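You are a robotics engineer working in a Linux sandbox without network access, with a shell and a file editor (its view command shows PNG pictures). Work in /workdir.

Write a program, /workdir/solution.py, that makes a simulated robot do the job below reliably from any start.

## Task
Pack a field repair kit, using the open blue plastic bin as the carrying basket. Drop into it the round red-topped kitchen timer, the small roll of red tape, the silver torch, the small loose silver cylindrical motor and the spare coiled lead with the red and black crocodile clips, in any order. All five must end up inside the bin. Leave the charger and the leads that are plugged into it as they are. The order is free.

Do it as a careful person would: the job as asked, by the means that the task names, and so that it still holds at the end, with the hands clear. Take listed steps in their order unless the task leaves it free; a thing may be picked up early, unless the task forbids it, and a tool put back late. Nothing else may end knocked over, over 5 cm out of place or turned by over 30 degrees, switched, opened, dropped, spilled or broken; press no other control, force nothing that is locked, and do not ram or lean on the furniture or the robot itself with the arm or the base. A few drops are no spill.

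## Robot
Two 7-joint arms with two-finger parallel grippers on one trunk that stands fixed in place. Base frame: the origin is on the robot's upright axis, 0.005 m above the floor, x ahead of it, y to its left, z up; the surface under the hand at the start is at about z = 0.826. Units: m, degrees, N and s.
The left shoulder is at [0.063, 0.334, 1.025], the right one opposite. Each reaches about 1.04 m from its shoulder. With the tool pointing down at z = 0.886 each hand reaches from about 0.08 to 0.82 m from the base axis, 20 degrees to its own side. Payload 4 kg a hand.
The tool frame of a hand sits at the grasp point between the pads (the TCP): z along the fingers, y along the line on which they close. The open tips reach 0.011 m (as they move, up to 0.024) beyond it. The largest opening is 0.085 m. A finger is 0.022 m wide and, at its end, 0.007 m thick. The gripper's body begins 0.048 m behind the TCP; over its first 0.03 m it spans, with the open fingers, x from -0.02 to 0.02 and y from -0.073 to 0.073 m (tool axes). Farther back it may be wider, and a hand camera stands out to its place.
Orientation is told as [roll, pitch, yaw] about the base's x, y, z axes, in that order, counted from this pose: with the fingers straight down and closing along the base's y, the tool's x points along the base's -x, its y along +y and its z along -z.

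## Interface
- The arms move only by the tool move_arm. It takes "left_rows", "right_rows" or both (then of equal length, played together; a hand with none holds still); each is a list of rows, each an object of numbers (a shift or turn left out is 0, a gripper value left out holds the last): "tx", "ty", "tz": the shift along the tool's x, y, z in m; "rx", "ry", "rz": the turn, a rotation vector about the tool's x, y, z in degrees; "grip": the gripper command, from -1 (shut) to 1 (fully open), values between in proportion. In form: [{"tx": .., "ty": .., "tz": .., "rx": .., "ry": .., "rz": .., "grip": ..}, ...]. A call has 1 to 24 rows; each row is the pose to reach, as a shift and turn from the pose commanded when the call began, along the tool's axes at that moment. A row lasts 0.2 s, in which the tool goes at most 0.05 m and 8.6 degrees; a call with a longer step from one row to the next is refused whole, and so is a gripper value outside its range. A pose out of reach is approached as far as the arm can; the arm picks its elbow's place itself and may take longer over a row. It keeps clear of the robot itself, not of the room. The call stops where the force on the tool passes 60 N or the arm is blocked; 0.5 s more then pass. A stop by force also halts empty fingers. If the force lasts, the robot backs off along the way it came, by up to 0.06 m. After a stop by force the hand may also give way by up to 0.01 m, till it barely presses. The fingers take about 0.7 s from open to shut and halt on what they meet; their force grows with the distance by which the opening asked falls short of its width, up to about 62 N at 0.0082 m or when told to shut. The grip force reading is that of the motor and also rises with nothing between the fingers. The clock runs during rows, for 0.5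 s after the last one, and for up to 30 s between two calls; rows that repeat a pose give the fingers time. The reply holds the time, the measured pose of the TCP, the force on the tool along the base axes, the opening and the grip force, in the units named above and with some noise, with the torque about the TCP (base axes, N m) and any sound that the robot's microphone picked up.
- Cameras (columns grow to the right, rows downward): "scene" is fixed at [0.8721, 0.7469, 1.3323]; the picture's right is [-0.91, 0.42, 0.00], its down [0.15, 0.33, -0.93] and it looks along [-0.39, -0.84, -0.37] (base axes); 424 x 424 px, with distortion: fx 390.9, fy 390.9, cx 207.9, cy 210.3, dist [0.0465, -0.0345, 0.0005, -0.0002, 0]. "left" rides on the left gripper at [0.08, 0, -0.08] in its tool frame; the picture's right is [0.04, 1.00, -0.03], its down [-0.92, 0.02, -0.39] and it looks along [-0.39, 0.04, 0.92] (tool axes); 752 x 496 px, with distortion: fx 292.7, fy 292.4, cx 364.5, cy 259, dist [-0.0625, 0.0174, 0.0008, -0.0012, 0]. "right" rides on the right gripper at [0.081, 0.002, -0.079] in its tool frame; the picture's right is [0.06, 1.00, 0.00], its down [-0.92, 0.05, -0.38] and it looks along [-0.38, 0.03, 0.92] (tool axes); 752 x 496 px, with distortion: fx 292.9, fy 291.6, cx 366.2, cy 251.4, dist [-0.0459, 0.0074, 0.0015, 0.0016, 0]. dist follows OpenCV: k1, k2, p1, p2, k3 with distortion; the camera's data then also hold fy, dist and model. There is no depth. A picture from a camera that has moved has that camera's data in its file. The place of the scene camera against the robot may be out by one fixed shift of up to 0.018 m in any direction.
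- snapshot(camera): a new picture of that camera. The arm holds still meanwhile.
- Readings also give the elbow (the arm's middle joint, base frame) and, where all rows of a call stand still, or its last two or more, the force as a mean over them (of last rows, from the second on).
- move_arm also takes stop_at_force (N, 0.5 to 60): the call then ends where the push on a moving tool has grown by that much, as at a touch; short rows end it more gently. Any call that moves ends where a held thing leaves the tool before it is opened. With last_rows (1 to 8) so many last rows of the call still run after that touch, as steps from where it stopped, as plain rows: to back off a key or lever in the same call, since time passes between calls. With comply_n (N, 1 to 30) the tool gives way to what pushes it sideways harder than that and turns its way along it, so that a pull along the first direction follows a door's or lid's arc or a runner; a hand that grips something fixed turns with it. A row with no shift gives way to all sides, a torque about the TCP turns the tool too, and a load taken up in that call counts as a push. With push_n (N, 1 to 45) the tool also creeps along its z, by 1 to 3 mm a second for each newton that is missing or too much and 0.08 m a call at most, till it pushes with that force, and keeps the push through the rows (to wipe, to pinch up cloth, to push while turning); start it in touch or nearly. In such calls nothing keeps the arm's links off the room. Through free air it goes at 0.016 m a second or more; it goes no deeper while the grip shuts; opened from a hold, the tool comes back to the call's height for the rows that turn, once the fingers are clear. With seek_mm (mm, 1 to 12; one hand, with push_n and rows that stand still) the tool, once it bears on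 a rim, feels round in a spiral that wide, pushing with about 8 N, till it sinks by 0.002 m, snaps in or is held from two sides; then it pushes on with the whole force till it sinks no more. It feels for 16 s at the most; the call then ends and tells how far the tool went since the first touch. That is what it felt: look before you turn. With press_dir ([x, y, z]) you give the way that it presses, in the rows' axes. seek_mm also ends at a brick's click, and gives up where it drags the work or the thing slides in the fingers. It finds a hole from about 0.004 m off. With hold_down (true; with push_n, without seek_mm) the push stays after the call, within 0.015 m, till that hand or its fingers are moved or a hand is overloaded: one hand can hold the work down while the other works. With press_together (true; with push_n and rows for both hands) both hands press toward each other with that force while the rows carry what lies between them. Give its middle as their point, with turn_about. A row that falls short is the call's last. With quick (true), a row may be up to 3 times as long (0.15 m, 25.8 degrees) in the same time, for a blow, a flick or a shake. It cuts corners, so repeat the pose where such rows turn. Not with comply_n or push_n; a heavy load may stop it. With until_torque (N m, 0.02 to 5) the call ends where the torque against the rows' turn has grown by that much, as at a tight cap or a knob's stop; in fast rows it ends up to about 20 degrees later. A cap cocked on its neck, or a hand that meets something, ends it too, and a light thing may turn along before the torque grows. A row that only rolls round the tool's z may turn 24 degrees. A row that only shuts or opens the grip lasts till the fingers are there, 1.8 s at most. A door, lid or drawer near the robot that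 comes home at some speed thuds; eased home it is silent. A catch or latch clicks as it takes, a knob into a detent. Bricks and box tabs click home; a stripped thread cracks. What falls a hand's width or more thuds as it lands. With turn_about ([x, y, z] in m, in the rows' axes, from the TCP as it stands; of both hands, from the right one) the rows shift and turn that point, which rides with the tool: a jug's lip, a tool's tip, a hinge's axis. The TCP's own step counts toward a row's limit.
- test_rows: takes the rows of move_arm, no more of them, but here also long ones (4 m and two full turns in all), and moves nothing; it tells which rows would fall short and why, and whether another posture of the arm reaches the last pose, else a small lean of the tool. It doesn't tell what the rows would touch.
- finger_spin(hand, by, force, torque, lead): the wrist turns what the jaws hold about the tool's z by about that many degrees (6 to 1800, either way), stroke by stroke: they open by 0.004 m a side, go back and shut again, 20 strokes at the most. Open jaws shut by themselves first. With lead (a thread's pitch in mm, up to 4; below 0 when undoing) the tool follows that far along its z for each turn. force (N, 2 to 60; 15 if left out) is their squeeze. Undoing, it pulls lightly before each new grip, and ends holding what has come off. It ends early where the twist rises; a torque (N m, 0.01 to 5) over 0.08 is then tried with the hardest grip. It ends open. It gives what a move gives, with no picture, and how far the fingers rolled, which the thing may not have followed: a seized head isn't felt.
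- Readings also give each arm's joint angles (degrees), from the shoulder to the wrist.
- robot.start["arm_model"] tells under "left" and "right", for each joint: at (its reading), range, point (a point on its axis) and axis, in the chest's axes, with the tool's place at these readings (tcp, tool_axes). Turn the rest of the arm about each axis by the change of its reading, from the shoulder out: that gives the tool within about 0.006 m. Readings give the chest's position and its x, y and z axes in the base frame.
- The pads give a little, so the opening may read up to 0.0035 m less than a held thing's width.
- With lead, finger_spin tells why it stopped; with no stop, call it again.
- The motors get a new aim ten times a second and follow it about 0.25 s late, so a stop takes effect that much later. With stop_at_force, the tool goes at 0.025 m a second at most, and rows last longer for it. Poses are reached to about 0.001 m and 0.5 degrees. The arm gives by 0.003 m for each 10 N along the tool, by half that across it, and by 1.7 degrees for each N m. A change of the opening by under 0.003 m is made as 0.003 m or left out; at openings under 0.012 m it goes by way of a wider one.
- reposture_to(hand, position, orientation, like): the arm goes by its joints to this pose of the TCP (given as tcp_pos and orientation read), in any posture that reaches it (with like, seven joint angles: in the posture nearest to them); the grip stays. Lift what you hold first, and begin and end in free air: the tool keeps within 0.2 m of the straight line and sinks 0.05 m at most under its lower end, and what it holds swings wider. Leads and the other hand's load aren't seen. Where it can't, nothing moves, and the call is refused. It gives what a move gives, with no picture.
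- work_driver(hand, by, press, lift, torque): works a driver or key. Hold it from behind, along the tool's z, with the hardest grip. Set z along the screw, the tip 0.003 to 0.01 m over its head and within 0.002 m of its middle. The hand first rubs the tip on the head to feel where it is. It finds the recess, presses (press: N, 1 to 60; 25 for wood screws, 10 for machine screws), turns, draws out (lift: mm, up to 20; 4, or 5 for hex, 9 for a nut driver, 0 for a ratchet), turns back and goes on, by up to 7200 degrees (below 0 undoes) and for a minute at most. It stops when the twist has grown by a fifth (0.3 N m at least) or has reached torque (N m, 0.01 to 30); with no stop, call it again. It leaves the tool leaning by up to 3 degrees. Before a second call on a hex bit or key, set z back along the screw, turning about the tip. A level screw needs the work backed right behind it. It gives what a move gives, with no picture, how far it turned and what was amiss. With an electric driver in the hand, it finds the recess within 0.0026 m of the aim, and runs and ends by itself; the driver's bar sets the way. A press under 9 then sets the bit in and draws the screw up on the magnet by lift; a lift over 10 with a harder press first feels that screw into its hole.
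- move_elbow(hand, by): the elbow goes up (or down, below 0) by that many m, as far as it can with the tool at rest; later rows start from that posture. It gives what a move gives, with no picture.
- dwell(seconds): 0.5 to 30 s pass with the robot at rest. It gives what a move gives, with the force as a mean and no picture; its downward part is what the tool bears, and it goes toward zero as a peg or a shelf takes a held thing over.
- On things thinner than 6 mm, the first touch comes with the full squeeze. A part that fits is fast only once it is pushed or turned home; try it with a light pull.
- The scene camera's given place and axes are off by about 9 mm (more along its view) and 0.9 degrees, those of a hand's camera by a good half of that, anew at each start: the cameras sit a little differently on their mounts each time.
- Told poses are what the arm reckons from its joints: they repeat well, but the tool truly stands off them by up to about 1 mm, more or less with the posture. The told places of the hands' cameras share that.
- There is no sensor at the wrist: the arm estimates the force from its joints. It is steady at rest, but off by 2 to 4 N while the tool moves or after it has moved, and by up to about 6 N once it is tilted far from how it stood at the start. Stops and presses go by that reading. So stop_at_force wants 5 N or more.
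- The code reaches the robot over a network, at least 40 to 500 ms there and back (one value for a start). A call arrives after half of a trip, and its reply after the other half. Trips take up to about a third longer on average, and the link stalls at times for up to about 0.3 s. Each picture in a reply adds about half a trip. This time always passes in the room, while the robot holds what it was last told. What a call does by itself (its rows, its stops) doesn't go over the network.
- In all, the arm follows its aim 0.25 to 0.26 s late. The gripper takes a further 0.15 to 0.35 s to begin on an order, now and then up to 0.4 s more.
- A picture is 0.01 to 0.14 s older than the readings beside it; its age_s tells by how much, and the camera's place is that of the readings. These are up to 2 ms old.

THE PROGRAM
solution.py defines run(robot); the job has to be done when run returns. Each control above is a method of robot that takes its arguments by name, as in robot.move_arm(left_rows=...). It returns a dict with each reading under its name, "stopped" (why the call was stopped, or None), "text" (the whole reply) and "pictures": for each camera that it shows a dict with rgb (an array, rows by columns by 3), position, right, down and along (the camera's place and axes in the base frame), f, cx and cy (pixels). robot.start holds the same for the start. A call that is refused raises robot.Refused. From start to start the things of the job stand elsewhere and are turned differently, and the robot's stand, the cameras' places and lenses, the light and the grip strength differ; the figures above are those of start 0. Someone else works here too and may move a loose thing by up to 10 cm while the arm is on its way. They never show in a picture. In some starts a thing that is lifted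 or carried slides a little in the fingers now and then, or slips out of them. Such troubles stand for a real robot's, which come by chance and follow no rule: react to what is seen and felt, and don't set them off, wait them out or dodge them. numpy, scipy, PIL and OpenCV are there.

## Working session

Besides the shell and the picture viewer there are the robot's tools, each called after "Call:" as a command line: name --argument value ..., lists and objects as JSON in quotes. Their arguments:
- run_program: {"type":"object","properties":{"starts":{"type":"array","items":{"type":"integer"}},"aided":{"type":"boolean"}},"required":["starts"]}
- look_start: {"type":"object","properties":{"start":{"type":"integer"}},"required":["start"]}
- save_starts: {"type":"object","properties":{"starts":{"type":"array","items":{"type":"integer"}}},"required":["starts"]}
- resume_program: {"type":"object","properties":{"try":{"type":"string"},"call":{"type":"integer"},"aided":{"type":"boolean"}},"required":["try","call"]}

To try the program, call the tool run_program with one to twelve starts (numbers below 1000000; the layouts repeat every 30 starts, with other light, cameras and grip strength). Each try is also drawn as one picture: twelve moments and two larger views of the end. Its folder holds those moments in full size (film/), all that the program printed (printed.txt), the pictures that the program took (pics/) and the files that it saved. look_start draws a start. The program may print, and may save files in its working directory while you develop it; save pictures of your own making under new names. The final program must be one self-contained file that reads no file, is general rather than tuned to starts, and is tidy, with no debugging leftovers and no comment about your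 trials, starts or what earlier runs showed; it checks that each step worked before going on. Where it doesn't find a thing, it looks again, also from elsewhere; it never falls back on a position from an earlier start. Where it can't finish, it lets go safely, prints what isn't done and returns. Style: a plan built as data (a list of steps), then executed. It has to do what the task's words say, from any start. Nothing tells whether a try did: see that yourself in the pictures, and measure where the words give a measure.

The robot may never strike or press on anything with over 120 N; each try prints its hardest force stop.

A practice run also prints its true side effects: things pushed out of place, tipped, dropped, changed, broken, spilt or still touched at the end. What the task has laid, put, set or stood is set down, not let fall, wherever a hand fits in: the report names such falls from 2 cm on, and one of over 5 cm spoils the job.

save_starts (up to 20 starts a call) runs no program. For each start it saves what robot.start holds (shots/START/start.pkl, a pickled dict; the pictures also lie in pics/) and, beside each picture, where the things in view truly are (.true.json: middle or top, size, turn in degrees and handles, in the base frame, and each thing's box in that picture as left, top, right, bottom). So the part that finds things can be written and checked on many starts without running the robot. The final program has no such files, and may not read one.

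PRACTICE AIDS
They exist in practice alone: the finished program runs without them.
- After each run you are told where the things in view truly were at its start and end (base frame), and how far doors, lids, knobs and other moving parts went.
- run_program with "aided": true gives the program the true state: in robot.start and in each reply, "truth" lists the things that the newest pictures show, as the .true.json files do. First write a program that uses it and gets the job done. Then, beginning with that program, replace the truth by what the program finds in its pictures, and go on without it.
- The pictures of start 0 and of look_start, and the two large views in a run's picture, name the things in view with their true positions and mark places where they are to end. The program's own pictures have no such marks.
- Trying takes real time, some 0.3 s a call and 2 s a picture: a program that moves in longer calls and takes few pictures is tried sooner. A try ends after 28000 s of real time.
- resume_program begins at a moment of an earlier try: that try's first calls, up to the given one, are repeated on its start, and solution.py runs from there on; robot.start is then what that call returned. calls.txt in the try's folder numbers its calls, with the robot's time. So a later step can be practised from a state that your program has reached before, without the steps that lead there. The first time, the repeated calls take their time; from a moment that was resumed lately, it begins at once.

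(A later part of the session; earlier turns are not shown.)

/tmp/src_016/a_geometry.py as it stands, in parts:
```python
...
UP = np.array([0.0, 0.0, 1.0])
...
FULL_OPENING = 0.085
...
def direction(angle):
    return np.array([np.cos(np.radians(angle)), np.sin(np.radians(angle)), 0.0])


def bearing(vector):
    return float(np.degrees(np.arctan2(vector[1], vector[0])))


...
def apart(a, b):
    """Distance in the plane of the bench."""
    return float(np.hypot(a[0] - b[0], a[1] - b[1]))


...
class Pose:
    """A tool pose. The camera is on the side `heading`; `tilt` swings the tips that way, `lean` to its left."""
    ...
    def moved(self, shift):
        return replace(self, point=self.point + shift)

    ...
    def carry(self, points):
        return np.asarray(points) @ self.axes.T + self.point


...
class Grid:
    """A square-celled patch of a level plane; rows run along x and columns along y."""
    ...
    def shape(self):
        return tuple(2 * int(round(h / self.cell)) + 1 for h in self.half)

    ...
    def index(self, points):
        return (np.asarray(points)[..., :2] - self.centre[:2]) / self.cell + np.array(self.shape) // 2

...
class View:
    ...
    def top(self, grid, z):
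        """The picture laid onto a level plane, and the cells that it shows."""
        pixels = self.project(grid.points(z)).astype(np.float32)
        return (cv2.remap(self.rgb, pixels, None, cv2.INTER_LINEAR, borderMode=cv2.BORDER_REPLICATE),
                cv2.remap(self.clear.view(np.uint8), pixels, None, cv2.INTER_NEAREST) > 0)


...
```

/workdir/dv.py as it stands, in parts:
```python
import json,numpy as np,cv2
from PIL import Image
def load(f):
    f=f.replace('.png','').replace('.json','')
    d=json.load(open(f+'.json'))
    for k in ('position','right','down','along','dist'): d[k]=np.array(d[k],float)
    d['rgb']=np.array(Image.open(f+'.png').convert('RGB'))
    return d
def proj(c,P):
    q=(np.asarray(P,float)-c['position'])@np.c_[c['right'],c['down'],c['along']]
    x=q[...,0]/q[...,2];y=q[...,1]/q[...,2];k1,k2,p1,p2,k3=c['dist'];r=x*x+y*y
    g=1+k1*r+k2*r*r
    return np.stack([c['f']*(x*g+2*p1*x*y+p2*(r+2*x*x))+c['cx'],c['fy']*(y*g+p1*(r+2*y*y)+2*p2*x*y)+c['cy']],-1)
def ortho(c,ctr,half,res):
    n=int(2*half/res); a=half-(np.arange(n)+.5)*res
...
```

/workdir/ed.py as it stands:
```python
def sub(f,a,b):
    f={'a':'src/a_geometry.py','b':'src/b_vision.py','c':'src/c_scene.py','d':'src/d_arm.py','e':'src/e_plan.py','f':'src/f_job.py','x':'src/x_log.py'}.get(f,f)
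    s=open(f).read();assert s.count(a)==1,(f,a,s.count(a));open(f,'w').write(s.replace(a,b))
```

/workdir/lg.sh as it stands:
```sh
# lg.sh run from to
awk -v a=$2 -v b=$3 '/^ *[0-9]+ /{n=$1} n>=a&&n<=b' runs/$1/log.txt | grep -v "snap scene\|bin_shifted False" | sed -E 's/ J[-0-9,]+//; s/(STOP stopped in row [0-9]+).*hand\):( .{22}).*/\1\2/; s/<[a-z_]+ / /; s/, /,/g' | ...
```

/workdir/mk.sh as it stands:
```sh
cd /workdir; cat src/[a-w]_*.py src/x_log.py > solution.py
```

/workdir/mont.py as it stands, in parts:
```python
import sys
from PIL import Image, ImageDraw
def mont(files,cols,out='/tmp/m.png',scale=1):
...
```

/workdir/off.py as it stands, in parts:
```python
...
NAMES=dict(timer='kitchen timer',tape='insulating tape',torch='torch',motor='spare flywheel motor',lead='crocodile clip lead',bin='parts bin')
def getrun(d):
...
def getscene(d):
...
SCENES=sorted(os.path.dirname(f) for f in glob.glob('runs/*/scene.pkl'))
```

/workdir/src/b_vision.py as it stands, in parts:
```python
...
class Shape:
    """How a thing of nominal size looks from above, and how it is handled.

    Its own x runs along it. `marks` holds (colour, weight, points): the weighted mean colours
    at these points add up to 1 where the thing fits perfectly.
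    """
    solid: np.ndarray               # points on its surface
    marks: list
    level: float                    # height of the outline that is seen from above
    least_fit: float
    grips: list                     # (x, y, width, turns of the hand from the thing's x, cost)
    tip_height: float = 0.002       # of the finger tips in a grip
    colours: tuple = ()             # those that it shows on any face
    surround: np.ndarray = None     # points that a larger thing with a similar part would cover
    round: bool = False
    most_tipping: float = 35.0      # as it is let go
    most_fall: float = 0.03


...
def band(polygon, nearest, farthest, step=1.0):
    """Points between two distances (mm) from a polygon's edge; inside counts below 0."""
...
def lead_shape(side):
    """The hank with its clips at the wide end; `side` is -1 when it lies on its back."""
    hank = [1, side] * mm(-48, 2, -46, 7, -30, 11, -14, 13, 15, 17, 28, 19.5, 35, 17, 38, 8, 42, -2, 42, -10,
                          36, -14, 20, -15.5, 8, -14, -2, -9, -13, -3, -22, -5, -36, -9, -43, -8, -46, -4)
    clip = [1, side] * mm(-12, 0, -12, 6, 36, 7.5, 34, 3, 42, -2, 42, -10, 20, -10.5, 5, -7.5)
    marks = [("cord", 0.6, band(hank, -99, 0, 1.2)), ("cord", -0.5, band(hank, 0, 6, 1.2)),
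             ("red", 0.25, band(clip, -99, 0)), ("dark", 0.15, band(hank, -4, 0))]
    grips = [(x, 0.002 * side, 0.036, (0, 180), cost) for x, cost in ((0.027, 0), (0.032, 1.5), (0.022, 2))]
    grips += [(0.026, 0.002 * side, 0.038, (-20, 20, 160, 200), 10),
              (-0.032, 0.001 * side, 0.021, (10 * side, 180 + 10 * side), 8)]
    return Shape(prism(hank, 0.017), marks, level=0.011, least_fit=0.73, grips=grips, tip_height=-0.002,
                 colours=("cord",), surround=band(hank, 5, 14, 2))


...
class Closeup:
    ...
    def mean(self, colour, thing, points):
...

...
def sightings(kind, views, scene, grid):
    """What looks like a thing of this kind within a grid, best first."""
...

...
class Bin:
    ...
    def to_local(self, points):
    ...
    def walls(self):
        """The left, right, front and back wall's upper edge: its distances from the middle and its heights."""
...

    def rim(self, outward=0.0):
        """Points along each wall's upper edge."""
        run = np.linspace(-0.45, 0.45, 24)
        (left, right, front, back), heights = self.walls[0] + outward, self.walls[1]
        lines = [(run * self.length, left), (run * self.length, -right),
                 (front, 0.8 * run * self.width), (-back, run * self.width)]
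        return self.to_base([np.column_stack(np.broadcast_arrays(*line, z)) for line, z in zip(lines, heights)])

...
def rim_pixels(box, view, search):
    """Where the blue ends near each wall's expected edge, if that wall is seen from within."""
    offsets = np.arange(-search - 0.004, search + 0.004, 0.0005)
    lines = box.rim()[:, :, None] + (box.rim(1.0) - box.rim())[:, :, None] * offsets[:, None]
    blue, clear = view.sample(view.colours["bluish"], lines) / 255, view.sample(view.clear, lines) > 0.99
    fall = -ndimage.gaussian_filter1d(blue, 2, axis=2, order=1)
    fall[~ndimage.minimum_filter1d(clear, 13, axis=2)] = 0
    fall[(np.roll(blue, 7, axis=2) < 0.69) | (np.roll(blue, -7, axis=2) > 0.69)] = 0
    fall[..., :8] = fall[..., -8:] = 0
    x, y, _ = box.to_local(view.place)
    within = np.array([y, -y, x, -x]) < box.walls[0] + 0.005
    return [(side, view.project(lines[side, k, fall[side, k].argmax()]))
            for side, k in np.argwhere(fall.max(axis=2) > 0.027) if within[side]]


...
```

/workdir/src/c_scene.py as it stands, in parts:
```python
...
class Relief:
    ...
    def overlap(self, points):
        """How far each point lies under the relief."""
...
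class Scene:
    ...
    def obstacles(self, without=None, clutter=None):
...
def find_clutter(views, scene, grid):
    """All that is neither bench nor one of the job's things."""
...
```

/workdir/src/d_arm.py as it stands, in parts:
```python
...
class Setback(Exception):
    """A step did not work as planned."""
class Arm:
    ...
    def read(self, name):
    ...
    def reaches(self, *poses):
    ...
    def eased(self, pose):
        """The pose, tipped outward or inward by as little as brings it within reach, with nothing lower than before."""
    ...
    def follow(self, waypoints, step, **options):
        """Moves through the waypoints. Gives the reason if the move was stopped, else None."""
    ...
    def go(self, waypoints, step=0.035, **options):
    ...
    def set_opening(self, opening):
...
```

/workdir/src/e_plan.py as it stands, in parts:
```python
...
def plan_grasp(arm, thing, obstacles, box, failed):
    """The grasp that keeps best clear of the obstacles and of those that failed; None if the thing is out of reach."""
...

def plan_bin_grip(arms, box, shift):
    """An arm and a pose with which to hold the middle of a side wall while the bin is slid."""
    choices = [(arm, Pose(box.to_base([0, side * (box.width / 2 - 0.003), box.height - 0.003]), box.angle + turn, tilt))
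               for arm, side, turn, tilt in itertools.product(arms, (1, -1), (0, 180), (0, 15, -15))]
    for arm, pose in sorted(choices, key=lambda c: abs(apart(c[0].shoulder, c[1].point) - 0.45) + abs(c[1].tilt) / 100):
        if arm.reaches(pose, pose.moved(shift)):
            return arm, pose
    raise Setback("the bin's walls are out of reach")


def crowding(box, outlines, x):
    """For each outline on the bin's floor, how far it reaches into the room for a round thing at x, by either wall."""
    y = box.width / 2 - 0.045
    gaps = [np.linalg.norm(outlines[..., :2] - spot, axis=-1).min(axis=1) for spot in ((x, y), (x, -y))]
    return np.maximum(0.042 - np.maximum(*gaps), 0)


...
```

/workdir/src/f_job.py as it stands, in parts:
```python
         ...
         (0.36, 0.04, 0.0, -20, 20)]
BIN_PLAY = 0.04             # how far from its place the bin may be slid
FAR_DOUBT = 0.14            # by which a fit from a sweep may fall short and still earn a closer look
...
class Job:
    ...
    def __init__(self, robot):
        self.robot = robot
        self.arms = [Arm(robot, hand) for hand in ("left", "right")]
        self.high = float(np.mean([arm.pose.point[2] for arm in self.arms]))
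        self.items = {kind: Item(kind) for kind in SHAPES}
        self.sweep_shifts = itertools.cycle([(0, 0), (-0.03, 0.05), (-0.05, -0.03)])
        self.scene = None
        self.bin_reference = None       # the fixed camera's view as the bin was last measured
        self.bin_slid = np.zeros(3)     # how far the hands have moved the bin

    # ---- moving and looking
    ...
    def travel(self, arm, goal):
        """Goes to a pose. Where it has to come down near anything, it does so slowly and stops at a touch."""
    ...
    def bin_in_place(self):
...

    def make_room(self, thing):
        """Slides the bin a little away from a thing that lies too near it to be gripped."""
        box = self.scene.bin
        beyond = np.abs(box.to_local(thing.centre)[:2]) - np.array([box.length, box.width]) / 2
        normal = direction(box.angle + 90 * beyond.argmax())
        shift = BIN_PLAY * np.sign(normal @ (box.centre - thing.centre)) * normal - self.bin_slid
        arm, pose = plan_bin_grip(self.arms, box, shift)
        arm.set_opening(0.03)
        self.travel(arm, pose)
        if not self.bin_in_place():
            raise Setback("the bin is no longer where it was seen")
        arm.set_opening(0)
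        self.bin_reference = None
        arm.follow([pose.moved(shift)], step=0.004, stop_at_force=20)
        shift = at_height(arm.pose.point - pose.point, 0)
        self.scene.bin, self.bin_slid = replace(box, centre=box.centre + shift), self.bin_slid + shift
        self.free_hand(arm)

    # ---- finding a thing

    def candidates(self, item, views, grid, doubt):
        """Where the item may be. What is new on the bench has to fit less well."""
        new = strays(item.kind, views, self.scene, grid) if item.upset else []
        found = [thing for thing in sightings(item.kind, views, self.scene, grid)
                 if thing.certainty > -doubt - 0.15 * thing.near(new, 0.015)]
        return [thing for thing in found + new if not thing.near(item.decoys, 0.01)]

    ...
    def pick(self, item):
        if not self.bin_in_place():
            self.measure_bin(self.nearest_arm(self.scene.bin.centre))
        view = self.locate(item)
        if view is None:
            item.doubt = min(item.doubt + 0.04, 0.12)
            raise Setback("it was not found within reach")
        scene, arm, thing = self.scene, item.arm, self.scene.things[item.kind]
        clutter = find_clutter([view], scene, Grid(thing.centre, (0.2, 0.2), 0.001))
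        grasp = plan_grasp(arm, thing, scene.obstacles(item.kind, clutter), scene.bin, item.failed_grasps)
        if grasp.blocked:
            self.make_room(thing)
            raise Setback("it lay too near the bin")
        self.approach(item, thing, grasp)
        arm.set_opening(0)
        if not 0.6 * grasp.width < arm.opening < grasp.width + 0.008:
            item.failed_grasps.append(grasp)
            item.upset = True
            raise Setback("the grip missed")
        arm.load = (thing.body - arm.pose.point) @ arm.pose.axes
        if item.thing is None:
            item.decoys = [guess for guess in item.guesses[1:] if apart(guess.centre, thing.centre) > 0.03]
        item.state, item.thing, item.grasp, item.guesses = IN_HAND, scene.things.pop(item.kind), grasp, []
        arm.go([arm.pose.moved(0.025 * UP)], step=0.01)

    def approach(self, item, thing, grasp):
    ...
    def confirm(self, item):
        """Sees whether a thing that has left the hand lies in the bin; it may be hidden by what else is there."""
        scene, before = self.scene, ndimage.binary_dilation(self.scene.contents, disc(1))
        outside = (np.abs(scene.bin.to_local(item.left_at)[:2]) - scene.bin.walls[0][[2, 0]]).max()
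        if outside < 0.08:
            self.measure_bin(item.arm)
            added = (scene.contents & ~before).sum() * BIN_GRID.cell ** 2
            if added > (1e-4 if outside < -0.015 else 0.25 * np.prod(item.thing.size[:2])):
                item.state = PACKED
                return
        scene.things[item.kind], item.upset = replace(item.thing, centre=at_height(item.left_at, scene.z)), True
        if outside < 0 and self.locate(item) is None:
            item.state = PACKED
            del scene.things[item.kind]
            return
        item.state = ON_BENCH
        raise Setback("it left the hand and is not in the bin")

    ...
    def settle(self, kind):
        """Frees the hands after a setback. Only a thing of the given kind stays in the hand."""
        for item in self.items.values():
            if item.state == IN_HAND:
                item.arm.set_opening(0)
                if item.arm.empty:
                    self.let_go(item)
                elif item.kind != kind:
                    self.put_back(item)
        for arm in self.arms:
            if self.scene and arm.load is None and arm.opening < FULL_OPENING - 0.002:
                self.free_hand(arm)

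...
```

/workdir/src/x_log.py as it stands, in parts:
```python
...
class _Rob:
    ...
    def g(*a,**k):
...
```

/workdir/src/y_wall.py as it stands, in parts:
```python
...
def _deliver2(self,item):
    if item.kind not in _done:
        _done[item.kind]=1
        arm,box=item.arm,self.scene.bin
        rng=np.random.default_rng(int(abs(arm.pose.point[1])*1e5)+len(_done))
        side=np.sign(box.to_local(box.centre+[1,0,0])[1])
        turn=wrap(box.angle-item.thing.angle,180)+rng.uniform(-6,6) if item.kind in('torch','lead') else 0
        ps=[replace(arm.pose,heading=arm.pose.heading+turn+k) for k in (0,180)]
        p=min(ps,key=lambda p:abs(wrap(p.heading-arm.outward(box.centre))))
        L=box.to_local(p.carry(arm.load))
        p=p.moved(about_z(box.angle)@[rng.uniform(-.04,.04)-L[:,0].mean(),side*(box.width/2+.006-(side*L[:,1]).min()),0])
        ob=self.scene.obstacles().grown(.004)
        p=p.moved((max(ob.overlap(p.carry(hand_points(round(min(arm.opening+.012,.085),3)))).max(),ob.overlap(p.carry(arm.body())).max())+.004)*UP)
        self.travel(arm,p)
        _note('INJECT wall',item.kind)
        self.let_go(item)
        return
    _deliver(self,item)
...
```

View /tmp/m.png

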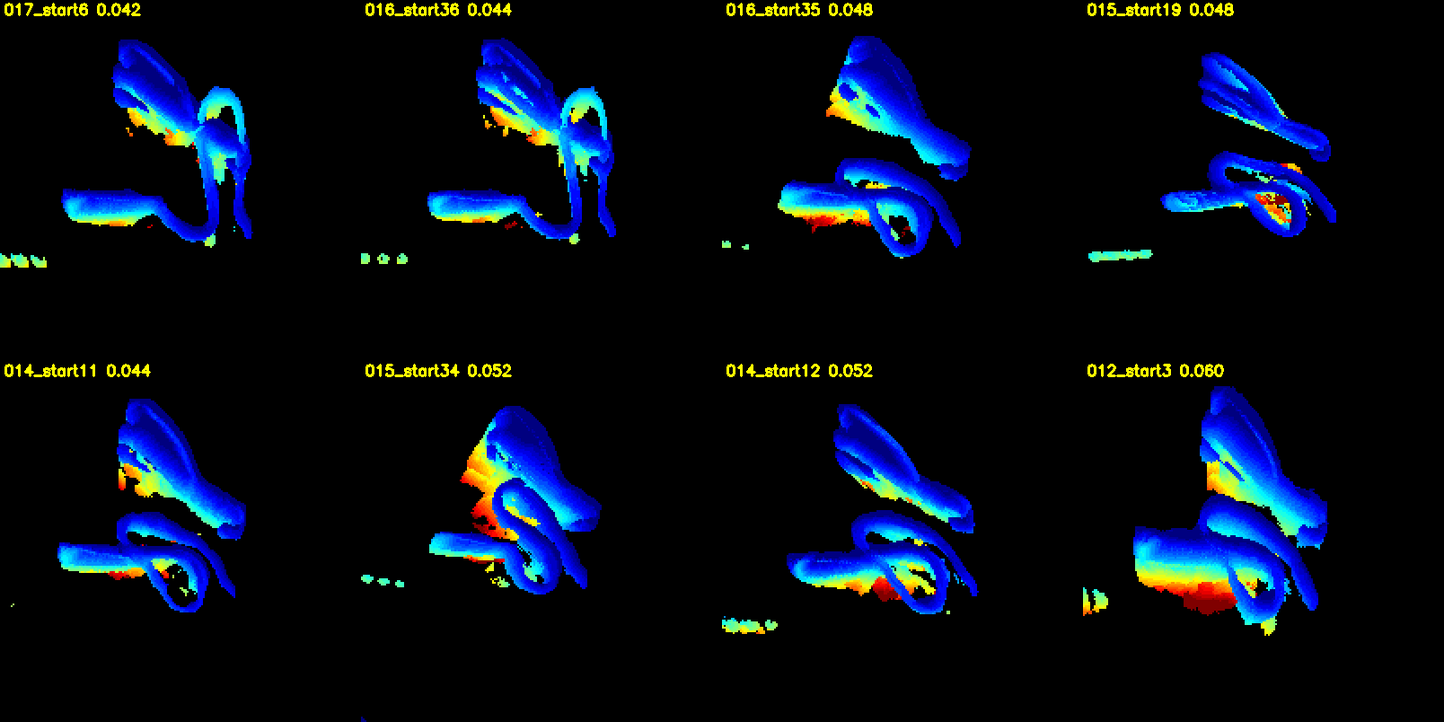

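```bash
cd /workdir; grep -B3 -A1 "~ parts bin" runs/016_start36/log.txt | cut -c1-170 | head -30; grep -m1 find_bin runs/016_start36/log.txt; ls runs/017_start6/pics | grep png | sed -n '20,50p' | tr '\n' ' '; echo; grep -n "parts bin\|INJECT\|STOP" runs/017_start4/log.txt | cut -c1-150; sh lg.sh 017_start4 268 300
```

```text
        ~ kitchen timer [0.52, 0.115, 1.034] yaw51.0 tilt0
    # INJECT slip timer 10 18
111 move left timer:travel<deliver<pack J49,27,14,69,3,83,-93 t236 p[0.471, 0.037, 1.052] o0.0851 g0 F[3.6, 0.8, -1.0] 
        ~ parts bin [0.395, -0.055, 0.925] yaw97.0 tilt0
        ~ kitchen timer [0.508, 0.069, 0.878] yaw72.0 tilt0
--
    # bin_shifted False
    # plan_release ([0.443, -0.021, 0.908] h67 t20 l0)
134 move left timer:travel<deliver<pack J71,32,34,68,3,83,-88 t281 p[0.452, -0.01, 1.058] o0.0653 g75 F[1.8, 0.1, 1.8] 
        ~ parts bin [0.4, -0.084, 0.925] yaw87.0 tilt0
        ~ torch [0.378, -0.103, 0.883] yaw-6.0 tilt108
    # find_bin ([0.396, -0.051, 0.862] a8.8 0.244 0.159 0.128)
044_right.png 046_right.png 048_right.png 051_right.png 053_right.png 058_right.png 060_right.png 061_scene.png 062_scene.png 066_left.png 071_left.png 073_left.png 083_scene.png 085_left.png 086_scene.png 090_right.png 096_scene.png 103_scene.png 106_right.png 107_scene.png 109_right.png 111_right.png 116_right.png 118_right.png 121_scene.png 123_scene.png 125_scene.png 129_scene.png 131_right.png 132_scene.png 136_left.png 
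85:    # INJECT wall torch
117:        ~ parts bin [0.319, -0.175, 0.811] yaw175.0 tilt0
149:100 move right torch:travel<deliver<_deliver2 J-23,32,-66,109,32,55,17 t266 p[0.414, -0.158, 0.927] o0.0000 g35 F[-0.2, -0.6, -2.2] STOP stopped i
231:145 move right timer:travel<_deliver2<pack J33,29,9,102,-4,38,-6 t374 p[0.508, -0.116, 0.878] o0.0248 g1 F[-1.5, -1.1, -0.1] STOP stopped in row 7
312:    # INJECT wall tape
398:    # INJECT wall lead
462:        ~ parts bin [0.323, -0.176, 0.811] yaw175.0 tilt0
604:    # INJECT wall motor
268 move right lead:park<travel t671 p[0.36,-0.56,1.086] o0.0848 g0 F[0.1,-0.8,0.9] 
269 move left lead:travel<make_room t677 p[0.268,-0.087,0.914] o0.0300 g0 F[1.1,-0.1,-0.1] 
270 move left lead:travel<make_room t679 p[0.258,-0.169,0.915] o0.0300 g0 F[-0.6,-0.1,0.7] 
271 move left lead:travel<make_room t682 p[0.258,-0.169,0.863] o0.0300 g0 F[0.2,0.7,1.0] 
273 move left lead:make_room<pick t685 p[0.258,-0.17,0.863] o0.0028 g38 F[-0.2,0.6,1.6] 
        ~ parts bin [0.323,-0.176,0.811] yaw175.0 tilt0
        ~ kitchen timer [0.349,-0.132,0.775] yaw-143.0 tilt0
274 move left lead:make_room<pick t686 p[0.258,-0.17,0.863] o0.0028 g38 F[0.5,2.4,2.9] 
275 move left lead:free_hand<make_room t688 p[0.258,-0.17,0.863] o0.0148 g0 F[-0.5,1.2,0.5] 
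276 move left lead:free_hand<make_room t691 p[0.257,-0.169,0.915] o0.0148 g0 F[0.9,0.5,-0.1] 
277 move left lead:free_hand<make_room t693 p[0.257,-0.169,0.915] o0.0848 g0 F[0.9,0.6,-0.1] 
279 move left lead:park<travel t700 p[0.349,0.476,1.067] o0.0848 g0 F[-0.8,-0.8,0.7] 
280 move left lead:park<travel t701 p[0.36,0.559,1.087] o0.0848 g0 F[-1.5,-0.7,1.1] 
281 move right lead:travel<look_at t706 p[0.27,-0.205,1.024] o0.0848 g0 F[-0.2,-2.7,2.3] 
282 snap right lead:look_at<measure_bin<pick
    # find_bin ([0.324,-0.176,0.759] a84.8 0.227 0.134 0.107)
    # find_contents 2290
    # plan_grasp left ([0.415,-0.151,0.781] h-90 t10 l0) w0.032 o0.054 c100.5 BLOCKED
    # plan_grasp right ([0.415,-0.156,0.781] h90 t10 l0) w0.032 o0.054 c100.6 BLOCKED
283 move right lead:travel<look_at t711 p[0.363,-0.201,0.913] o0.0848 g0 F[-0.3,-1.5,2.2] 
284 snap right lead:look_at<examine<search
    # strays lead ([0.415,-0.18] a90 s1.00 f0.86)
    # sightings lead ([0.416,-0.178] a90 s0.90 f0.88) ([0.413,-0.18] a89 s0.87 f0.69) ([0.591,-0.339] a69 s0.80 f0.35)
    # plan_grasp left ([0.415,-0.151,0.781] h-90 t10 l0) w0.032 o0.054 c100.5 BLOCKED
    # plan_grasp right ([0.415,-0.156,0.781] h90 t10 l0) w0.032 o0.054 c100.6 BLOCKED
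    # plan_grasp right ([0.415,-0.156,0.781] h90 t10 l0) w0.032 o0.054 c100.6 BLOCKED
285 move left lead:make_room<pick t719 p[0.36,0.559,1.087] o0.0304 g0 F[-1.0,-0.9,0.3] 
286 move right lead:park<travel t723 p[0.36,-0.56,1.088] o0.0848 g0 F[0.4,-1.3,0.2] 
287 move left lead:travel<make_room t729 p[0.269,-0.085,0.913] o0.0304 g0 F[0.2,-0.1,-0.1] 
288 move left lead:travel<make_room t731 p[0.259,-0.17,0.915] o0.0304 g0 F[-0.8,1.2,1.1] 
289 move left lead:travel<make_room t734 p[0.26,-0.17,0.864] o0.0304 g0 F[-0.2,-0.4,0.8] 
291 move left lead:make_room<pick t737 p[0.26,-0.17,0.864] o0.0028 g38 F[-0.8,-0.9,1.0] 
        ~ torch [0.305,-0.195,0.78] yaw-69.0 tilt36
        ~ insulating tape [0.354,-0.201,0.788] yaw133.0 tilt90
292 move left lead:make_room<pick t739 p[0.26,-0.17,0.864] o0.0028 g38 F[-1.6,0.3,2.8] 
293 move left lead:free_hand<make_room t740 p[0.26,-0.17,0.863] o0.0148 g0 F[-0.2,-0.6,0.8] 
294 move left lead:free_hand<make_room t743 p[0.26,-0.171,0.916] o0.0148 g0 F[1.1,-0.1,0.3] 
295 move left lead:free_hand<make_room t745 p[0.26,-0.171,0.916] o0.0848 g0 F[0.3,0.3,0.8] 
297 move left lead:park<travel t752 p[0.35,0.476,1.067] o0.0848 g0 F[-1.3,-1.0,0.2] 
298 move left lead:park<travel t754 p[0.36,0.559,1.086] o0.0848 g0 F[-0.7,0.4,0.5] 
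299 move right lead:travel<look_at t758 p[0.273,-0.205,1.024] o0.0848 g0 F[0.2,-2.1,-0.3] 
300 snap right lead:look_at<measure_bin<pick
    # find_bin ([0.326,-0.176,0.759] a85.0 0.227 0.134 0.107)
    # find_contents 2314
    # plan_grasp left ([0.415,-0.151,0.781] h-90 t10 l0) w0.032 o0.054 c100.5 BLOCKED
    # plan_grasp right ([0.415,-0.156,0.781] h90 t10 l0) w0.032 o0.054 c100.6 BLOCKED
```

```bash
cd /workdir; sh lg.sh 016_start36 116 142; grep -l "bin_shifted True" runs/*/log.txt; for f in runs/01[2-7]*/log.txt; do grep -H "~ parts bin" $f | head -2; done
```

```text
116 move left timer:free_hand<let_go t244 p[0.471,0.037,1.082] o0.0120 g0 F[2.3,-0.5,-0.9] 
117 move left timer:free_hand<let_go t246 p[0.471,0.037,1.082] o0.0851 g0 F[2.4,-0.3,-0.8] 
119 move left timer:travel<look_at t251 p[0.357,-0.01,1.128] o0.0851 g0 F[1.4,-0.4,0.6] 
120 snap left timer:look_at<measure_bin<confirm
    # find_bin ([0.395,-0.056,0.862] a7.5 0.244 0.159 0.128)
    # find_contents 1121
    # plan_grasp left ([0.472,0.042,0.908] h-107 t30 l12) w0.068 o0.085 c132.5
    # plan_grasp right ([0.472,0.041,0.908] h73 t-20 l-12) w0.068 o0.085 c137.3
122 move left timer:travel<look_at t258 p[0.448,0.091,1.008] o0.0851 g0 F[0.5,-1.6,-1.3] 
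123 snap left timer:look_at<examine<search
    # sightings timer ([0.508,0.069] a2 s1.07 f0.96)
    # strays timer ([0.509,0.073] a-180 s1.00 f0.87)
    # plan_grasp left ([0.507,0.072,0.9] h-88 t25 l0) w0.068 o0.085 c1.3
    # plan_grasp right ([0.507,0.072,0.904] h-88 t25 l6) w0.068 o0.085 c4.0
124 move left timer:travel<look_at t262 p[0.478,0.12,1.008] o0.0851 g0 F[2.2,0.6,-2.1] 
125 snap left timer:look_at<examine<search
    # sightings timer ([0.507,0.068] a8 s1.08 f0.97)
    # strays timer ([0.507,0.069] a-180 s1.00 f0.87)
    # plan_grasp left ([0.507,0.071,0.9] h-97 t25 l0) w0.068 o0.085 c1.4
    # plan_grasp right ([0.506,0.071,0.904] h-82 t25 l6) w0.068 o0.085 c3.9
    # plan_grasp left ([0.507,0.071,0.9] h-97 t25 l0) w0.068 o0.085 c1.4
126 move left timer:approach<pick t264 p[0.478,0.12,1.008] o0.0851 g0 F[2.4,0.5,-2.1] 
127 move left timer:travel<approach t267 p[0.508,0.071,0.962] o0.0851 g0 F[0.4,-1.6,-1.6] 
128 snap left timer:check_place<approach<pick
    # still_there True 0.97 0.93 seen 0.99 bench 0.00
129 move left timer:approach<pick t271 p[0.507,0.071,0.9] o0.0851 g0 F[0.7,0.7,-0.4] 
130 snap left timer:check_place<approach<pick
    # still_there True 0.97 0.90 seen 0.70 bench 0.00
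131 move left timer:pick t273 p[0.507,0.071,0.9] o0.0656 g77 F[0.3,0.6,-1.0] 
132 move left timer:pick t275 p[0.507,0.071,0.925] o0.0653 g75 F[0.9,-0.7,-3.0] 
    # plan_release ([0.443,-0.021,0.908] h67 t20 l0)
134 move left timer:travel<deliver t281 p[0.452,-0.01,1.058] o0.0653 g75 F[1.8,0.1,1.8] 
        ~ parts bin [0.4,-0.084,0.925] yaw87.0 tilt0
        ~ torch [0.378,-0.103,0.883] yaw-6.0 tilt108
        ~ kitchen timer [0.45,-0.011,1.011] yaw-143.0 tilt4
135 move left timer:travel<deliver t283 p[0.444,-0.02,1.058] o0.0653 g76 F[5.2,-1.5,5.2] 
        ~ kitchen timer [0.444,-0.023,1.011] yaw-122.0 tilt4
    # bin_shifted True
137 move left timer:settle t285 p[0.444,-0.02,1.058] o0.0653 g75 F[4.6,-1.4,5.3] 
    # bin_shifted True
140 move left timer:travel<look_at t291 p[0.387,0.015,1.133] o0.0653 g75 F[4.8,-1.9,-4.8] 
        ~ kitchen timer [0.397,0.033,1.091] yaw128.0 tilt26
141 move left timer:travel<look_at t292 p[0.387,0.015,1.137] o0.0653 g75 F[4.0,-1.2,-4.4] 
        ~ kitchen timer [0.397,0.033,1.095] yaw127.0 tilt27
142 snap left timer:look_at<measure_bin<deliver
runs/016_start36/log.txt
runs/016_start36/log.txt:        ~ parts bin [0.395, -0.055, 0.925] yaw97.0 tilt0
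runs/016_start36/log.txt:        ~ parts bin [0.4, -0.084, 0.925] yaw87.0 tilt0
runs/016_start4/log.txt:        ~ parts bin [0.358, -0.167, 0.811] yaw170.0 tilt0
runs/017_start4/log.txt:        ~ parts bin [0.319, -0.175, 0.811] yaw175.0 tilt0
runs/017_start4/log.txt:        ~ parts bin [0.323, -0.176, 0.811] yaw175.0 tilt0
runs/017_start5/log.txt:        ~ parts bin [0.341, -0.238, 0.932] yaw-139.0 tilt0
runs/017_start6/log.txt:        ~ parts bin [0.389, -0.013, 0.925] yaw98.0 tilt0
runs/017_start6/log.txt:        ~ parts bin [0.368, 0.062, 0.925] yaw98.0 tilt0
```

```bash
cd /workdir; grep -c "plan_exit" src/e_plan.py; cat > /tmp/e2.py <<'EOF'
from ed import sub
sub('b','''    def rim(self, outward=0.0):''','''    def gaps(self, points):
        """How far points lie outside of each wall."""
        x, y, _ = self.to_local(points).T
        return np.array([y, -y, x, -x]).T - self.walls[0]

    def facing(self, point):
        """The wall that faces a point, and the way out from that wall."""
        side = self.gaps(point).argmax()
        return side, direction(self.angle + (90, -90, 0, 180)[side])

    def rim(self, outward=0.0):''')
sub('b','''    x, y, _ = box.to_local(view.place)
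    within = np.array([y, -y, x, -x]) < box.walls[0] + 0.005
''','''    within = box.gaps(view.place) < 0.005
''')
sub('f','''(np.abs(scene.bin.to_local(item.left_at)[:2]) - scene.bin.walls[0][[2, 0]]).max()''','''scene.bin.gaps(item.left_at).max()''')
sub('b','''    round: bool = False
''','''    round: bool = False
    draw: float = 0.0               # how far it is drawn lengthwise before it is lifted, as a cord may lie across it
''')
sub('b','''colours=("cord",), surround=band(hank, 5, 14, 2))''','''colours=("cord",), surround=band(hank, 5, 14, 2), draw=0.065)''')
s=open('src/e_plan.py').read();a=s.index('def plan_bin_grip');b=s.index('def crowding')
open('src/e_plan.py','w').write(s[:a]+'''def plan_exit(arm, thing, grasp, obstacles, box):
    """Waypoints that take a gripped thing out from under the bin's rim or a cord, and then up."""
    start, shift = arm.pose.moved(0.007 * UP), np.zeros(3)
    if box.gaps(thing.body).max(axis=1).min() < 0.012:
        shift = 0.015 * box.facing(thing.centre)[1]
    else:
        way = direction(thing.angle) * np.sign((grasp.place - thing.centre) @ direction(thing.angle))
        body = start.carry(arm.body())
        leading = body[((body - grasp.place) @ way > -0.01) | (body[:, 2] > thing.centre[2] + 0.04)]
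        for distance in np.arange(0.01, thing.shape.draw + 0.001, 0.005):
            if obstacles.overlap(leading + (distance + 0.005) * way).max() > 0.006:
                break
            shift = distance * way
    return [start, start.moved(shift), start.moved(shift + 0.02 * UP)]


def plan_straddle(arms, box, side, shift):
    """An arm and a pose with the fingers astride the middle of a wall, from which to push it."""
    choices = [(arm, Pose(box.rim(-0.01)[side].mean(axis=0), bearing(shift) + turn, tilt))
               for arm, turn, tilt in itertools.product(arms, (90, -90), (0, 15, -15))]
    for arm, pose in sorted(choices, key=lambda c: abs(apart(c[0].shoulder, c[1].point) - 0.4) + abs(c[1].tilt) / 100):
        if arm.reaches(pose, pose.moved(shift)):
            return arm, pose
    raise Setback("the bin's wall is out of reach")


'''+s[b:])
s=open('src/f_job.py').read();a=s.index('    def make_room');b=s.index('    # ---- finding a thing')
open('src/f_job.py','w').write(s[:a]+'''    def make_room(self, thing):
        """Pushes the bin a little away from a thing that lies too near it to be gripped."""
        box, slack = self.scene.bin, 0.008
        side, out = box.facing(thing.centre)
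        arm, pose = plan_straddle(self.arms, box, side, -(BIN_PLAY + slack) * out)
        arm.set_opening(0.02 + 2 * slack)
        self.travel(arm, pose)
        if not self.bin_in_place():
            raise Setback("the bin is no longer where it was seen")
        self.scene.bin, self.bin_reference, self.bin_pushed = replace(box, centre=box.centre - BIN_PLAY * out), None, True
        arm.follow([pose.moved(-(BIN_PLAY + slack) * out)], step=0.004, stop_at_force=15)
        arm.go([arm.pose.moved(slack * out)], step=0.004)

'''+s[b:])
sub('f','''        self.bin_slid = np.zeros(3)     # how far the hands have moved the bin
''','''        self.bin_pushed = False
''')
sub('f','''BIN_PLAY = 0.04             # how far from its place the bin may be slid''','''BIN_PLAY = 0.038            # how far the bin may be pushed, once, and still be in its place''')
sub('f','''        grasp = plan_grasp(arm, thing, scene.obstacles(item.kind, clutter), scene.bin, item.failed_grasps)
        if grasp.blocked:
''','''        obstacles = scene.obstacles(item.kind, clutter)
        grasp = plan_grasp(arm, thing, obstacles, scene.bin, item.failed_grasps)
        if grasp.blocked and not self.bin_pushed:
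''')
sub('f','''        arm.go([arm.pose.moved(0.025 * UP)], step=0.01)
''','''        arm.go(plan_exit(arm, thing, grasp, obstacles, scene.bin), step=0.007, stop_at_force=20)
''')
sub('f','''arm.opening < FULL_OPENING - 0.002:''','''arm.opening < FULL_OPENING - 0.003:''')
EOF
PYTHONPATH=. python /tmp/e2.py; cat > t21.py <<'EOF'
# lead exit plans
exec(open('off.py').read())
class R: start=pickle.load(open('shots/0/start.pkl','rb'))
for d in SCENES:
    V,T=getrun(d);sc=getscene(d)
    v=next(v for v in V[20:] if v.tag.startswith('lead'))
    th=sightings('lead',[v],sc,Grid(sc.things['lead'].centre,(.2,.2),.002))[0];sc.things={'lead':th,'motor':sc.things['motor']}
    ob=sc.obstacles('lead',find_clutter([v],sc,Grid(th.centre,(.2,.2),.001)))
    class A(Arm): pose=None;opening=None
    arm=A(R,v.hand);t0=time.time();g=plan_grasp(arm,th,ob,sc.bin,[]);t0=time.time()-t0;arm.pose=g.pose.moved(.002*UP);arm.opening=g.width;arm.load=(th.body-arm.pose.point)@arm.pose.axes
    w=plan_exit(arm,th,g,ob,sc.bin);e=arm.eased(w[1])
    print(d[5:],v.hand,'c%.1f t%d l%d'%(g.cost,g.pose.tilt,g.pose.lean),'draw %.3f'%apart(w[0].point,w[1].point),'eased t%d l%d dz%.3f'%(e.tilt,e.lean,e.point[2]-w[1].point[2]),arm.reaches(e),'%.1fs'%t0)
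EOF
python t21.py
```

```text
0
012_start3 right c12.4 t50 l-6 draw 0.045 eased t58 l-9 dz0.010 True 0.2s
012_start8 right c1.1 t20 l0 draw 0.040 eased t22 l-1 dz0.003 True 0.2s
012_start9 right c1.6 t25 l0 draw 0.040 eased t30 l-2 dz0.007 True 0.2s
014_start10 right c0.8 t20 l0 draw 0.040 eased t22 l-1 dz0.003 True 0.2s
014_start11 right c1.4 t25 l0 draw 0.045 eased t30 l-2 dz0.007 True 0.2s
014_start12 right c5.6 t45 l0 draw 0.045 eased t47 l-1 dz0.003 True 0.2s
014_start13 right c0.7 t15 l0 draw 0.040 eased t20 l-2 dz0.006 True 0.2s
014_start14 right c2.4 t30 l0 draw 0.040 eased t32 l-1 dz0.003 True 0.2s
014_start7 right c2.4 t30 l0 draw 0.045 eased t32 l-1 dz0.003 True 0.2s
015_start15 right c8.5 t45 l-6 draw 0.045 eased t50 l-8 dz0.006 True 0.2s
015_start17 right c1.1 t20 l0 draw 0.040 eased t22 l-1 dz0.003 True 0.2s
015_start19 left c1.2 t10 l0 draw 0.040 eased t9 l0 dz0.000 True 0.2s
015_start34 right c2.2 t10 l0 draw 0.040 eased t12 l-1 dz0.003 True 0.2s
015_start40 right c0.8 t20 l0 draw 0.045 eased t22 l-1 dz0.003 True 0.2s
015_start43 right c1.1 t15 l0 draw 0.035 eased t17 l-1 dz0.003 True 0.2s
016_start2 right c1.6 t25 l0 draw 0.045 eased t30 l-3 dz0.006 True 0.2s
016_start35 right c1.8 t30 l0 draw 0.045 eased t32 l-1 dz0.003 True 0.2s
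016_start36 right c2.8 t35 l0 draw 0.065 eased t43 l-3 dz0.010 True 0.2s
016_start4 right c1.8 t20 l0 draw 0.040 eased t19 l0 dz0.000 True 0.2s
```

```bash
cd /workdir; sed -i 's/    if item.kind not in _done:/    if item.kind not in _done and not self.bin_pushed and item.kind in ("timer","lead","motor"):/' src/y_wall.py; sh mk.sh; cat src/y_wall.py >> solution.py; python -c "import solution"
```

```text
(no output)
```

Call:
run_program --starts '[4,6,11]' --aided true

```text
start 4: the program ran to its end; ended at 731 s after 296 calls; force stops 0; side effects: none; picture: runs/018_start4/film.png
truly, at the start (base frame, m): crocodile clip lead middle [0.765, -0.183, 0.765], turned -96.0 degrees; parts bin middle [0.359, -0.18, 0.811], turned 175.0 degrees; torch middle [0.434, 0.025, 0.776], turned -115.0 degrees; kitchen timer middle [0.61, -0.052, 0.775], turned -126.0 degrees; insulating tape middle [0.542, -0.449, 0.767], turned 26.0 degrees; spare flywheel motor middle [0.688, -0.282, 0.766], turned 47.0 degrees; timer dial middle [0.61, -0.052, 0.803], turned to 0.0 degrees (shut 0.0, open 355.0); charge current dial middle [0.686, -0.088, 0.788], turned to 50.0 degrees (shut 0.0, open 250.0); yellow pack main plug middle [0.659, 0.069, 0.762], turned 65.0 degrees; yellow pack black wire middle [0.705, 0.039, 0.764]; balance charger middle [0.703, -0.091, 0.772], turned -99.0 degrees; yellow pack red wire middle [0.708, 0.041, 0.764]; yellow pack black balance wire middle [0.714, 0.032, 0.76]; yellow pack yellow balance wire middle [0.715, 0.033, 0.76]; yellow pack white balance wire middle [0.717, 0.033, 0.76]; yellow pack red balance wire middle [0.719, 0.033, 0.76]
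truly, at the end (base frame, m): crocodile clip lead middle [0.344, -0.089, 0.766], turned -149.0 degrees; parts bin middle [0.32, -0.177, 0.811], turned 175.0 degrees; torch middle [0.323, -0.182, 0.78], turned -126.0 degrees; kitchen timer middle [0.302, -0.133, 0.775], turned -130.0 degrees; insulating tape middle [0.347, -0.225, 0.768], turned 69.0 degrees; spare flywheel motor middle [0.276, -0.19, 0.766], turned 166.0 degrees; rev button middle [0.543, -0.645, 0.784], slid to -0.0 (shut 0.0, open 0.001); left flywheel middle [0.595, -0.598, 0.801], turned to 0.0 degrees (shut 0.0, open 360.0); right flywheel middle [0.591, -0.635, 0.801], turned to 0.0 degrees (shut 0.0, open 360.0)
truly, parts that move: timer dial turns from 0 (shut) to 355 (open) degrees: 0 at the start, 0 to 0.3 on the way, 0.3 at the end; charge current dial turns from 0 (shut) to 250 (open) degrees: 50 at the start, 50 to 50 on the way, 50 at the end; left flywheel turns from 0 (shut) to 360 (open) degrees: 0 at the start, 0 to 0 on the way, 0 at the end; magazine follower slides from 0 (shut) to 62 (open) mm: -0 at the start, -0 to -0 on the way, -0 at the end; upper feed lip turns from 0 (shut) to 10 (open) degrees: -0 at the start, -0 to -0 on the way, -0 at the end; rev button slides from 0 (shut) to 1 (open) mm: -0 at the start, -0 to -0 on the way, -0 at the end; right flywheel turns from 0 (shut) to 360 (open) degrees: 0 at the start, 0 to 0 on the way, 0 at the end; cell button slides from 0 (shut) to 1 (open) mm: -0 at the start, -0 to -0 on the way, -0 at the end
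pack timer - it left the hand and is not in the bin
pack lead - it left the hand and is not in the bin
pack lead - it lay too near the bin
pack lead - the fingers no longer hold it
pack lead - it left the hand and is not in the bin
All five things are in the bin.

start 6: the program ran to its end; ended at 631 s after 296 calls; force stops 0; side effects: none; picture: runs/018_start6/film.png
truly, at the start (base frame, m): crocodile clip lead middle [0.824, -0.002, 0.87], turned -87.0 degrees; parts bin middle [0.396, -0.051, 0.925], turned 99.0 degrees; torch middle [0.482, 0.261, 0.884], turned -81.0 degrees; kitchen timer middle [0.594, 0.231, 0.881], turned 7.0 degrees; insulating tape middle [0.642, -0.36, 0.873], turned 38.0 degrees; spare flywheel motor middle [0.58, -0.042, 0.871], turned -8.0 degrees; timer dial middle [0.594, 0.231, 0.913], turned to 0.0 degrees (shut 0.0, open 355.0)
truly, at the end (base frame, m): crocodile clip lead middle [0.341, -0.045, 0.893], turned -7.0 degrees; parts bin middle [0.39, -0.013, 0.925], turned 99.0 degrees; torch middle [0.375, 0.031, 0.888], turned 10.0 degrees; kitchen timer middle [0.446, -0.033, 0.882], turned -143.0 degrees; insulating tape middle [0.355, -0.042, 0.874], turned -1.0 degrees; spare flywheel motor middle [0.386, -0.011, 0.875], turned -52.0 degrees; marker pen middle [0.57, 0.457, 0.872], turned -75.0 degrees; rev button middle [0.651, -0.561, 0.892], slid to -0.0 (shut 0.0, open 0.002); right flywheel middle [0.703, -0.542, 0.91], turned to 0.0 degrees (shut 0.0, open 360.0); left flywheel middle [0.702, -0.499, 0.91], turned to 0.0 degrees (shut 0.0, open 360.0)
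truly, parts that move: timer dial turns from 0 (shut) to 355 (open) degrees: 0 at the start, 0 to 0.1 on the way, 0.1 at the end; rev button slides from 0 (shut) to 2 (open) mm: -0 at the start, -0 to -0 on the way, -0 at the end; right flywheel turns from 0 (shut) to 360 (open) degrees: 0 at the start, 0 to 0 on the way, 0 at the end; left flywheel turns from 0 (shut) to 360 (open) degrees: 0 at the start, 0 to 0 on the way, 0 at the end; charger start button slides from 0 (shut) to 2 (open) mm: -0 at the start, -0 to -0 on the way, -0 at the end; cell button slides from 0 (shut) to 2 (open) mm: -0 at the start, -0 to -0 on the way, -0 at the end; charge current dial turns from 0 (shut) to 250 (open) degrees: 50 at the start, 50 to 50 on the way, 50 at the end; magazine follower slides from 0 (shut) to 70 (open) mm: -0 at the start, -0 to -0 on the way, -0 at the end
pack timer - it left the hand and is not in the bin
pack lead - it left the hand and is not in the bin
pack lead - it is no longer seen at its place
pack motor - it left the hand and is not in the bin
pack motor - it lay too near the bin
All five things are in the bin.

start 11: the program ran to its end; ended at 657 s after 283 calls; force stops 0; side effects: none; picture: runs/018_start11/film.png
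truly, at the start (base frame, m): crocodile clip lead middle [0.796, -0.053, 0.864], turned -93.0 degrees; parts bin middle [0.383, 0.092, 0.919], turned -103.0 degrees; torch middle [0.301, 0.346, 0.879], turned 58.0 degrees; kitchen timer middle [0.585, -0.067, 0.875], turned 43.0 degrees; insulating tape middle [0.549, -0.374, 0.866], turned 58.0 degrees; spare flywheel motor middle [0.63, -0.179, 0.865], turned 140.0 degrees; timer dial middle [0.585, -0.067, 0.907], turned to 0.0 degrees (shut 0.0, open 355.0); charge current dial middle [0.702, 0.05, 0.89], turned to 50.0 degrees (shut 0.0, open 250.0)
truly, at the end (base frame, m): parts bin middle [0.383, 0.091, 0.919], turned -103.0 degrees; rev button middle [0.568, -0.587, 0.886], slid to -0.0 (shut 0.0, open 0.002); right flywheel middle [0.622, -0.573, 0.904], turned to 0.0 degrees (shut 0.0, open 360.0); left flywheel middle [0.625, -0.531, 0.904], turned to 0.0 degrees (shut 0.0, open 360.0); marker pen middle [0.592, 0.425, 0.866], turned -81.0 degrees
truly, parts that move: timer dial turns from 0 (shut) to 355 (open) degrees: 0 at the start, 0 to 0 on the way, 0 at the end; charge current dial turns from 0 (shut) to 250 (open) degrees: 50 at the start, 50 to 50 on the way, 50 at the end; rev button slides from 0 (shut) to 2 (open) mm: -0 at the start, -0 to -0 on the way, -0 at the end; right flywheel turns from 0 (shut) to 360 (open) degrees: 0 at the start, 0 to 0 on the way, 0 at the end; left flywheel turns from 0 (shut) to 360 (open) degrees: 0 at the start, 0 to 0 on the way, 0 at the end; cell button slides from 0 (shut) to 2 (open) mm: -0 at the start, -0 to -0 on the way, -0 at the end; charger start button slides from 0 (shut) to 2 (open) mm: -0 at the start, -0 to -0 on the way, -0 at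 the end; magazine follower slides from 0 (shut) to 70 (open) mm: -0 at the start, -0 to -0 on the way, -0 at the end
pack timer - it left the hand and is not in the bin
pack lead - it left the hand and is not in the bin
pack motor - it left the hand and is not in the bin
All five things are in the bin.
```

```bash
cd /workdir; python ev.py 018; cat > t22.py <<'EOF'
# charger's wires before/after
exec(open('off.py').read())
o=[];p=[]
for d in sorted(sum((glob.glob('runs/'+a+'*') for a in sys.argv[1].split(',')),[])):
    V,T=getrun(d);t=V[19].T[NAMES['lead']];g=Grid(np.array(t['centre'])-[.02,-.01,0],(.12,.12),.0009)
    for W,l in ((V[:20],o),(V[-20:],p)):
        v=min(W,key=lambda v:apart(v.place,t['centre']))
        im=np.ascontiguousarray(v.top(g,t['centre'][2])[0][::-1,::-1]);cv2.putText(im,d[5:],(4,16),0,.55,(255,255,0),2);l.append(im)
mont([x for ab in zip(o,p) for x in ab],6,scale=.9)
EOF
python t22.py 018; grep -n "lead" runs/018_start4/log.txt | grep -B12 -A3 STOP | sed -E 's/ J[-0-9,]+//' | cut -c1-140
```

```text
018_start4 to z24 t0 ti z19 t0 ta z12 t0 le z10 t0 mo z10 t0 | dz 0.4,1.2 | J [143  74 140 128  54  98 128] stops 1 shift 0 sweeps 2
018_start6 to z29 t36 ti z23 t0 ta z15 t0 le z34 t176 mo z16 t90 | dz 0.1,0.9 | J [175  70 124 133  58 113 125] stops 0 shift 0 sweeps 2
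     lead False 0.79 0.64 seen 0.96 bench 0.21
018_start11 to z30 t0 ti z23 t0 ta z14 t0 le z48 t34 mo z13 t180 | dz -0.5,-0.2 | J [ 79  67 103 135  95 106 149] stops 0 shift 0 sweeps 2
303:    # sightings lead ([0.461, -0.146] a88 s0.89 f0.87) ([0.458, -0.149] a87 s0.87 f0.70)
307:183 move right lead:approach<pick<pack t468 p[0.406, -0.171, 0.911] o0.0545 g0 F[-0.3, -1.4, -2.1] 
308:184 move right lead:travel<approach<pick t472 p[0.463, -0.124, 0.919] o0.0545 g0 F[1.7, -1.1, -0.6] 
309:185 move right lead:travel<approach<pick t477 p[0.464, -0.124, 0.815] o0.0545 g0 F[-0.3, -1.0, 2.5] 
310:186 snap right lead:check_place<approach<pick
312:187 move right lead:approach<pick<pack t481 p[0.463, -0.125, 0.785] o0.0545 g0 F[2.7, -0.1, 1.3] 
313:188 snap right lead:check_place<approach<pick
315:189 move right lead:pick<pack t483 p[0.463, -0.125, 0.785] o0.0256 g43 F[2.7, 0.0, 1.4] 
316:        ~ crocodile clip lead [0.456, -0.147, 0.762] yaw-45.0 tilt1
317:190 move right lead:pick<pack t489 p[0.465, -0.06, 0.813] o0.0256 g43 F[1.2, -0.6, 0.4] 
318:        ~ crocodile clip lead [0.458, -0.082, 0.789] yaw-45.0 tilt1
319:191 snap scene lead:look_from_afar<bin_in_place<deliver
322:192 move right lead:travel<deliver<_deliver2 t494 p[0.423, -0.075, 0.92] o0.0000 g30 F[2.1, -0.7, -0.3] STOP stopped in row 10 (right ha
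323:        ~ crocodile clip lead [0.488, -0.017, 0.784] yaw69.0 tilt32
324:193 move right lead:settle t496 p[0.423, -0.075, 0.92] o0.0000 g31 F[1.4, -1.3, 0.2] 
325:        ~ crocodile clip lead [0.501, -0.012, 0.763] yaw66.0 tilt4
```

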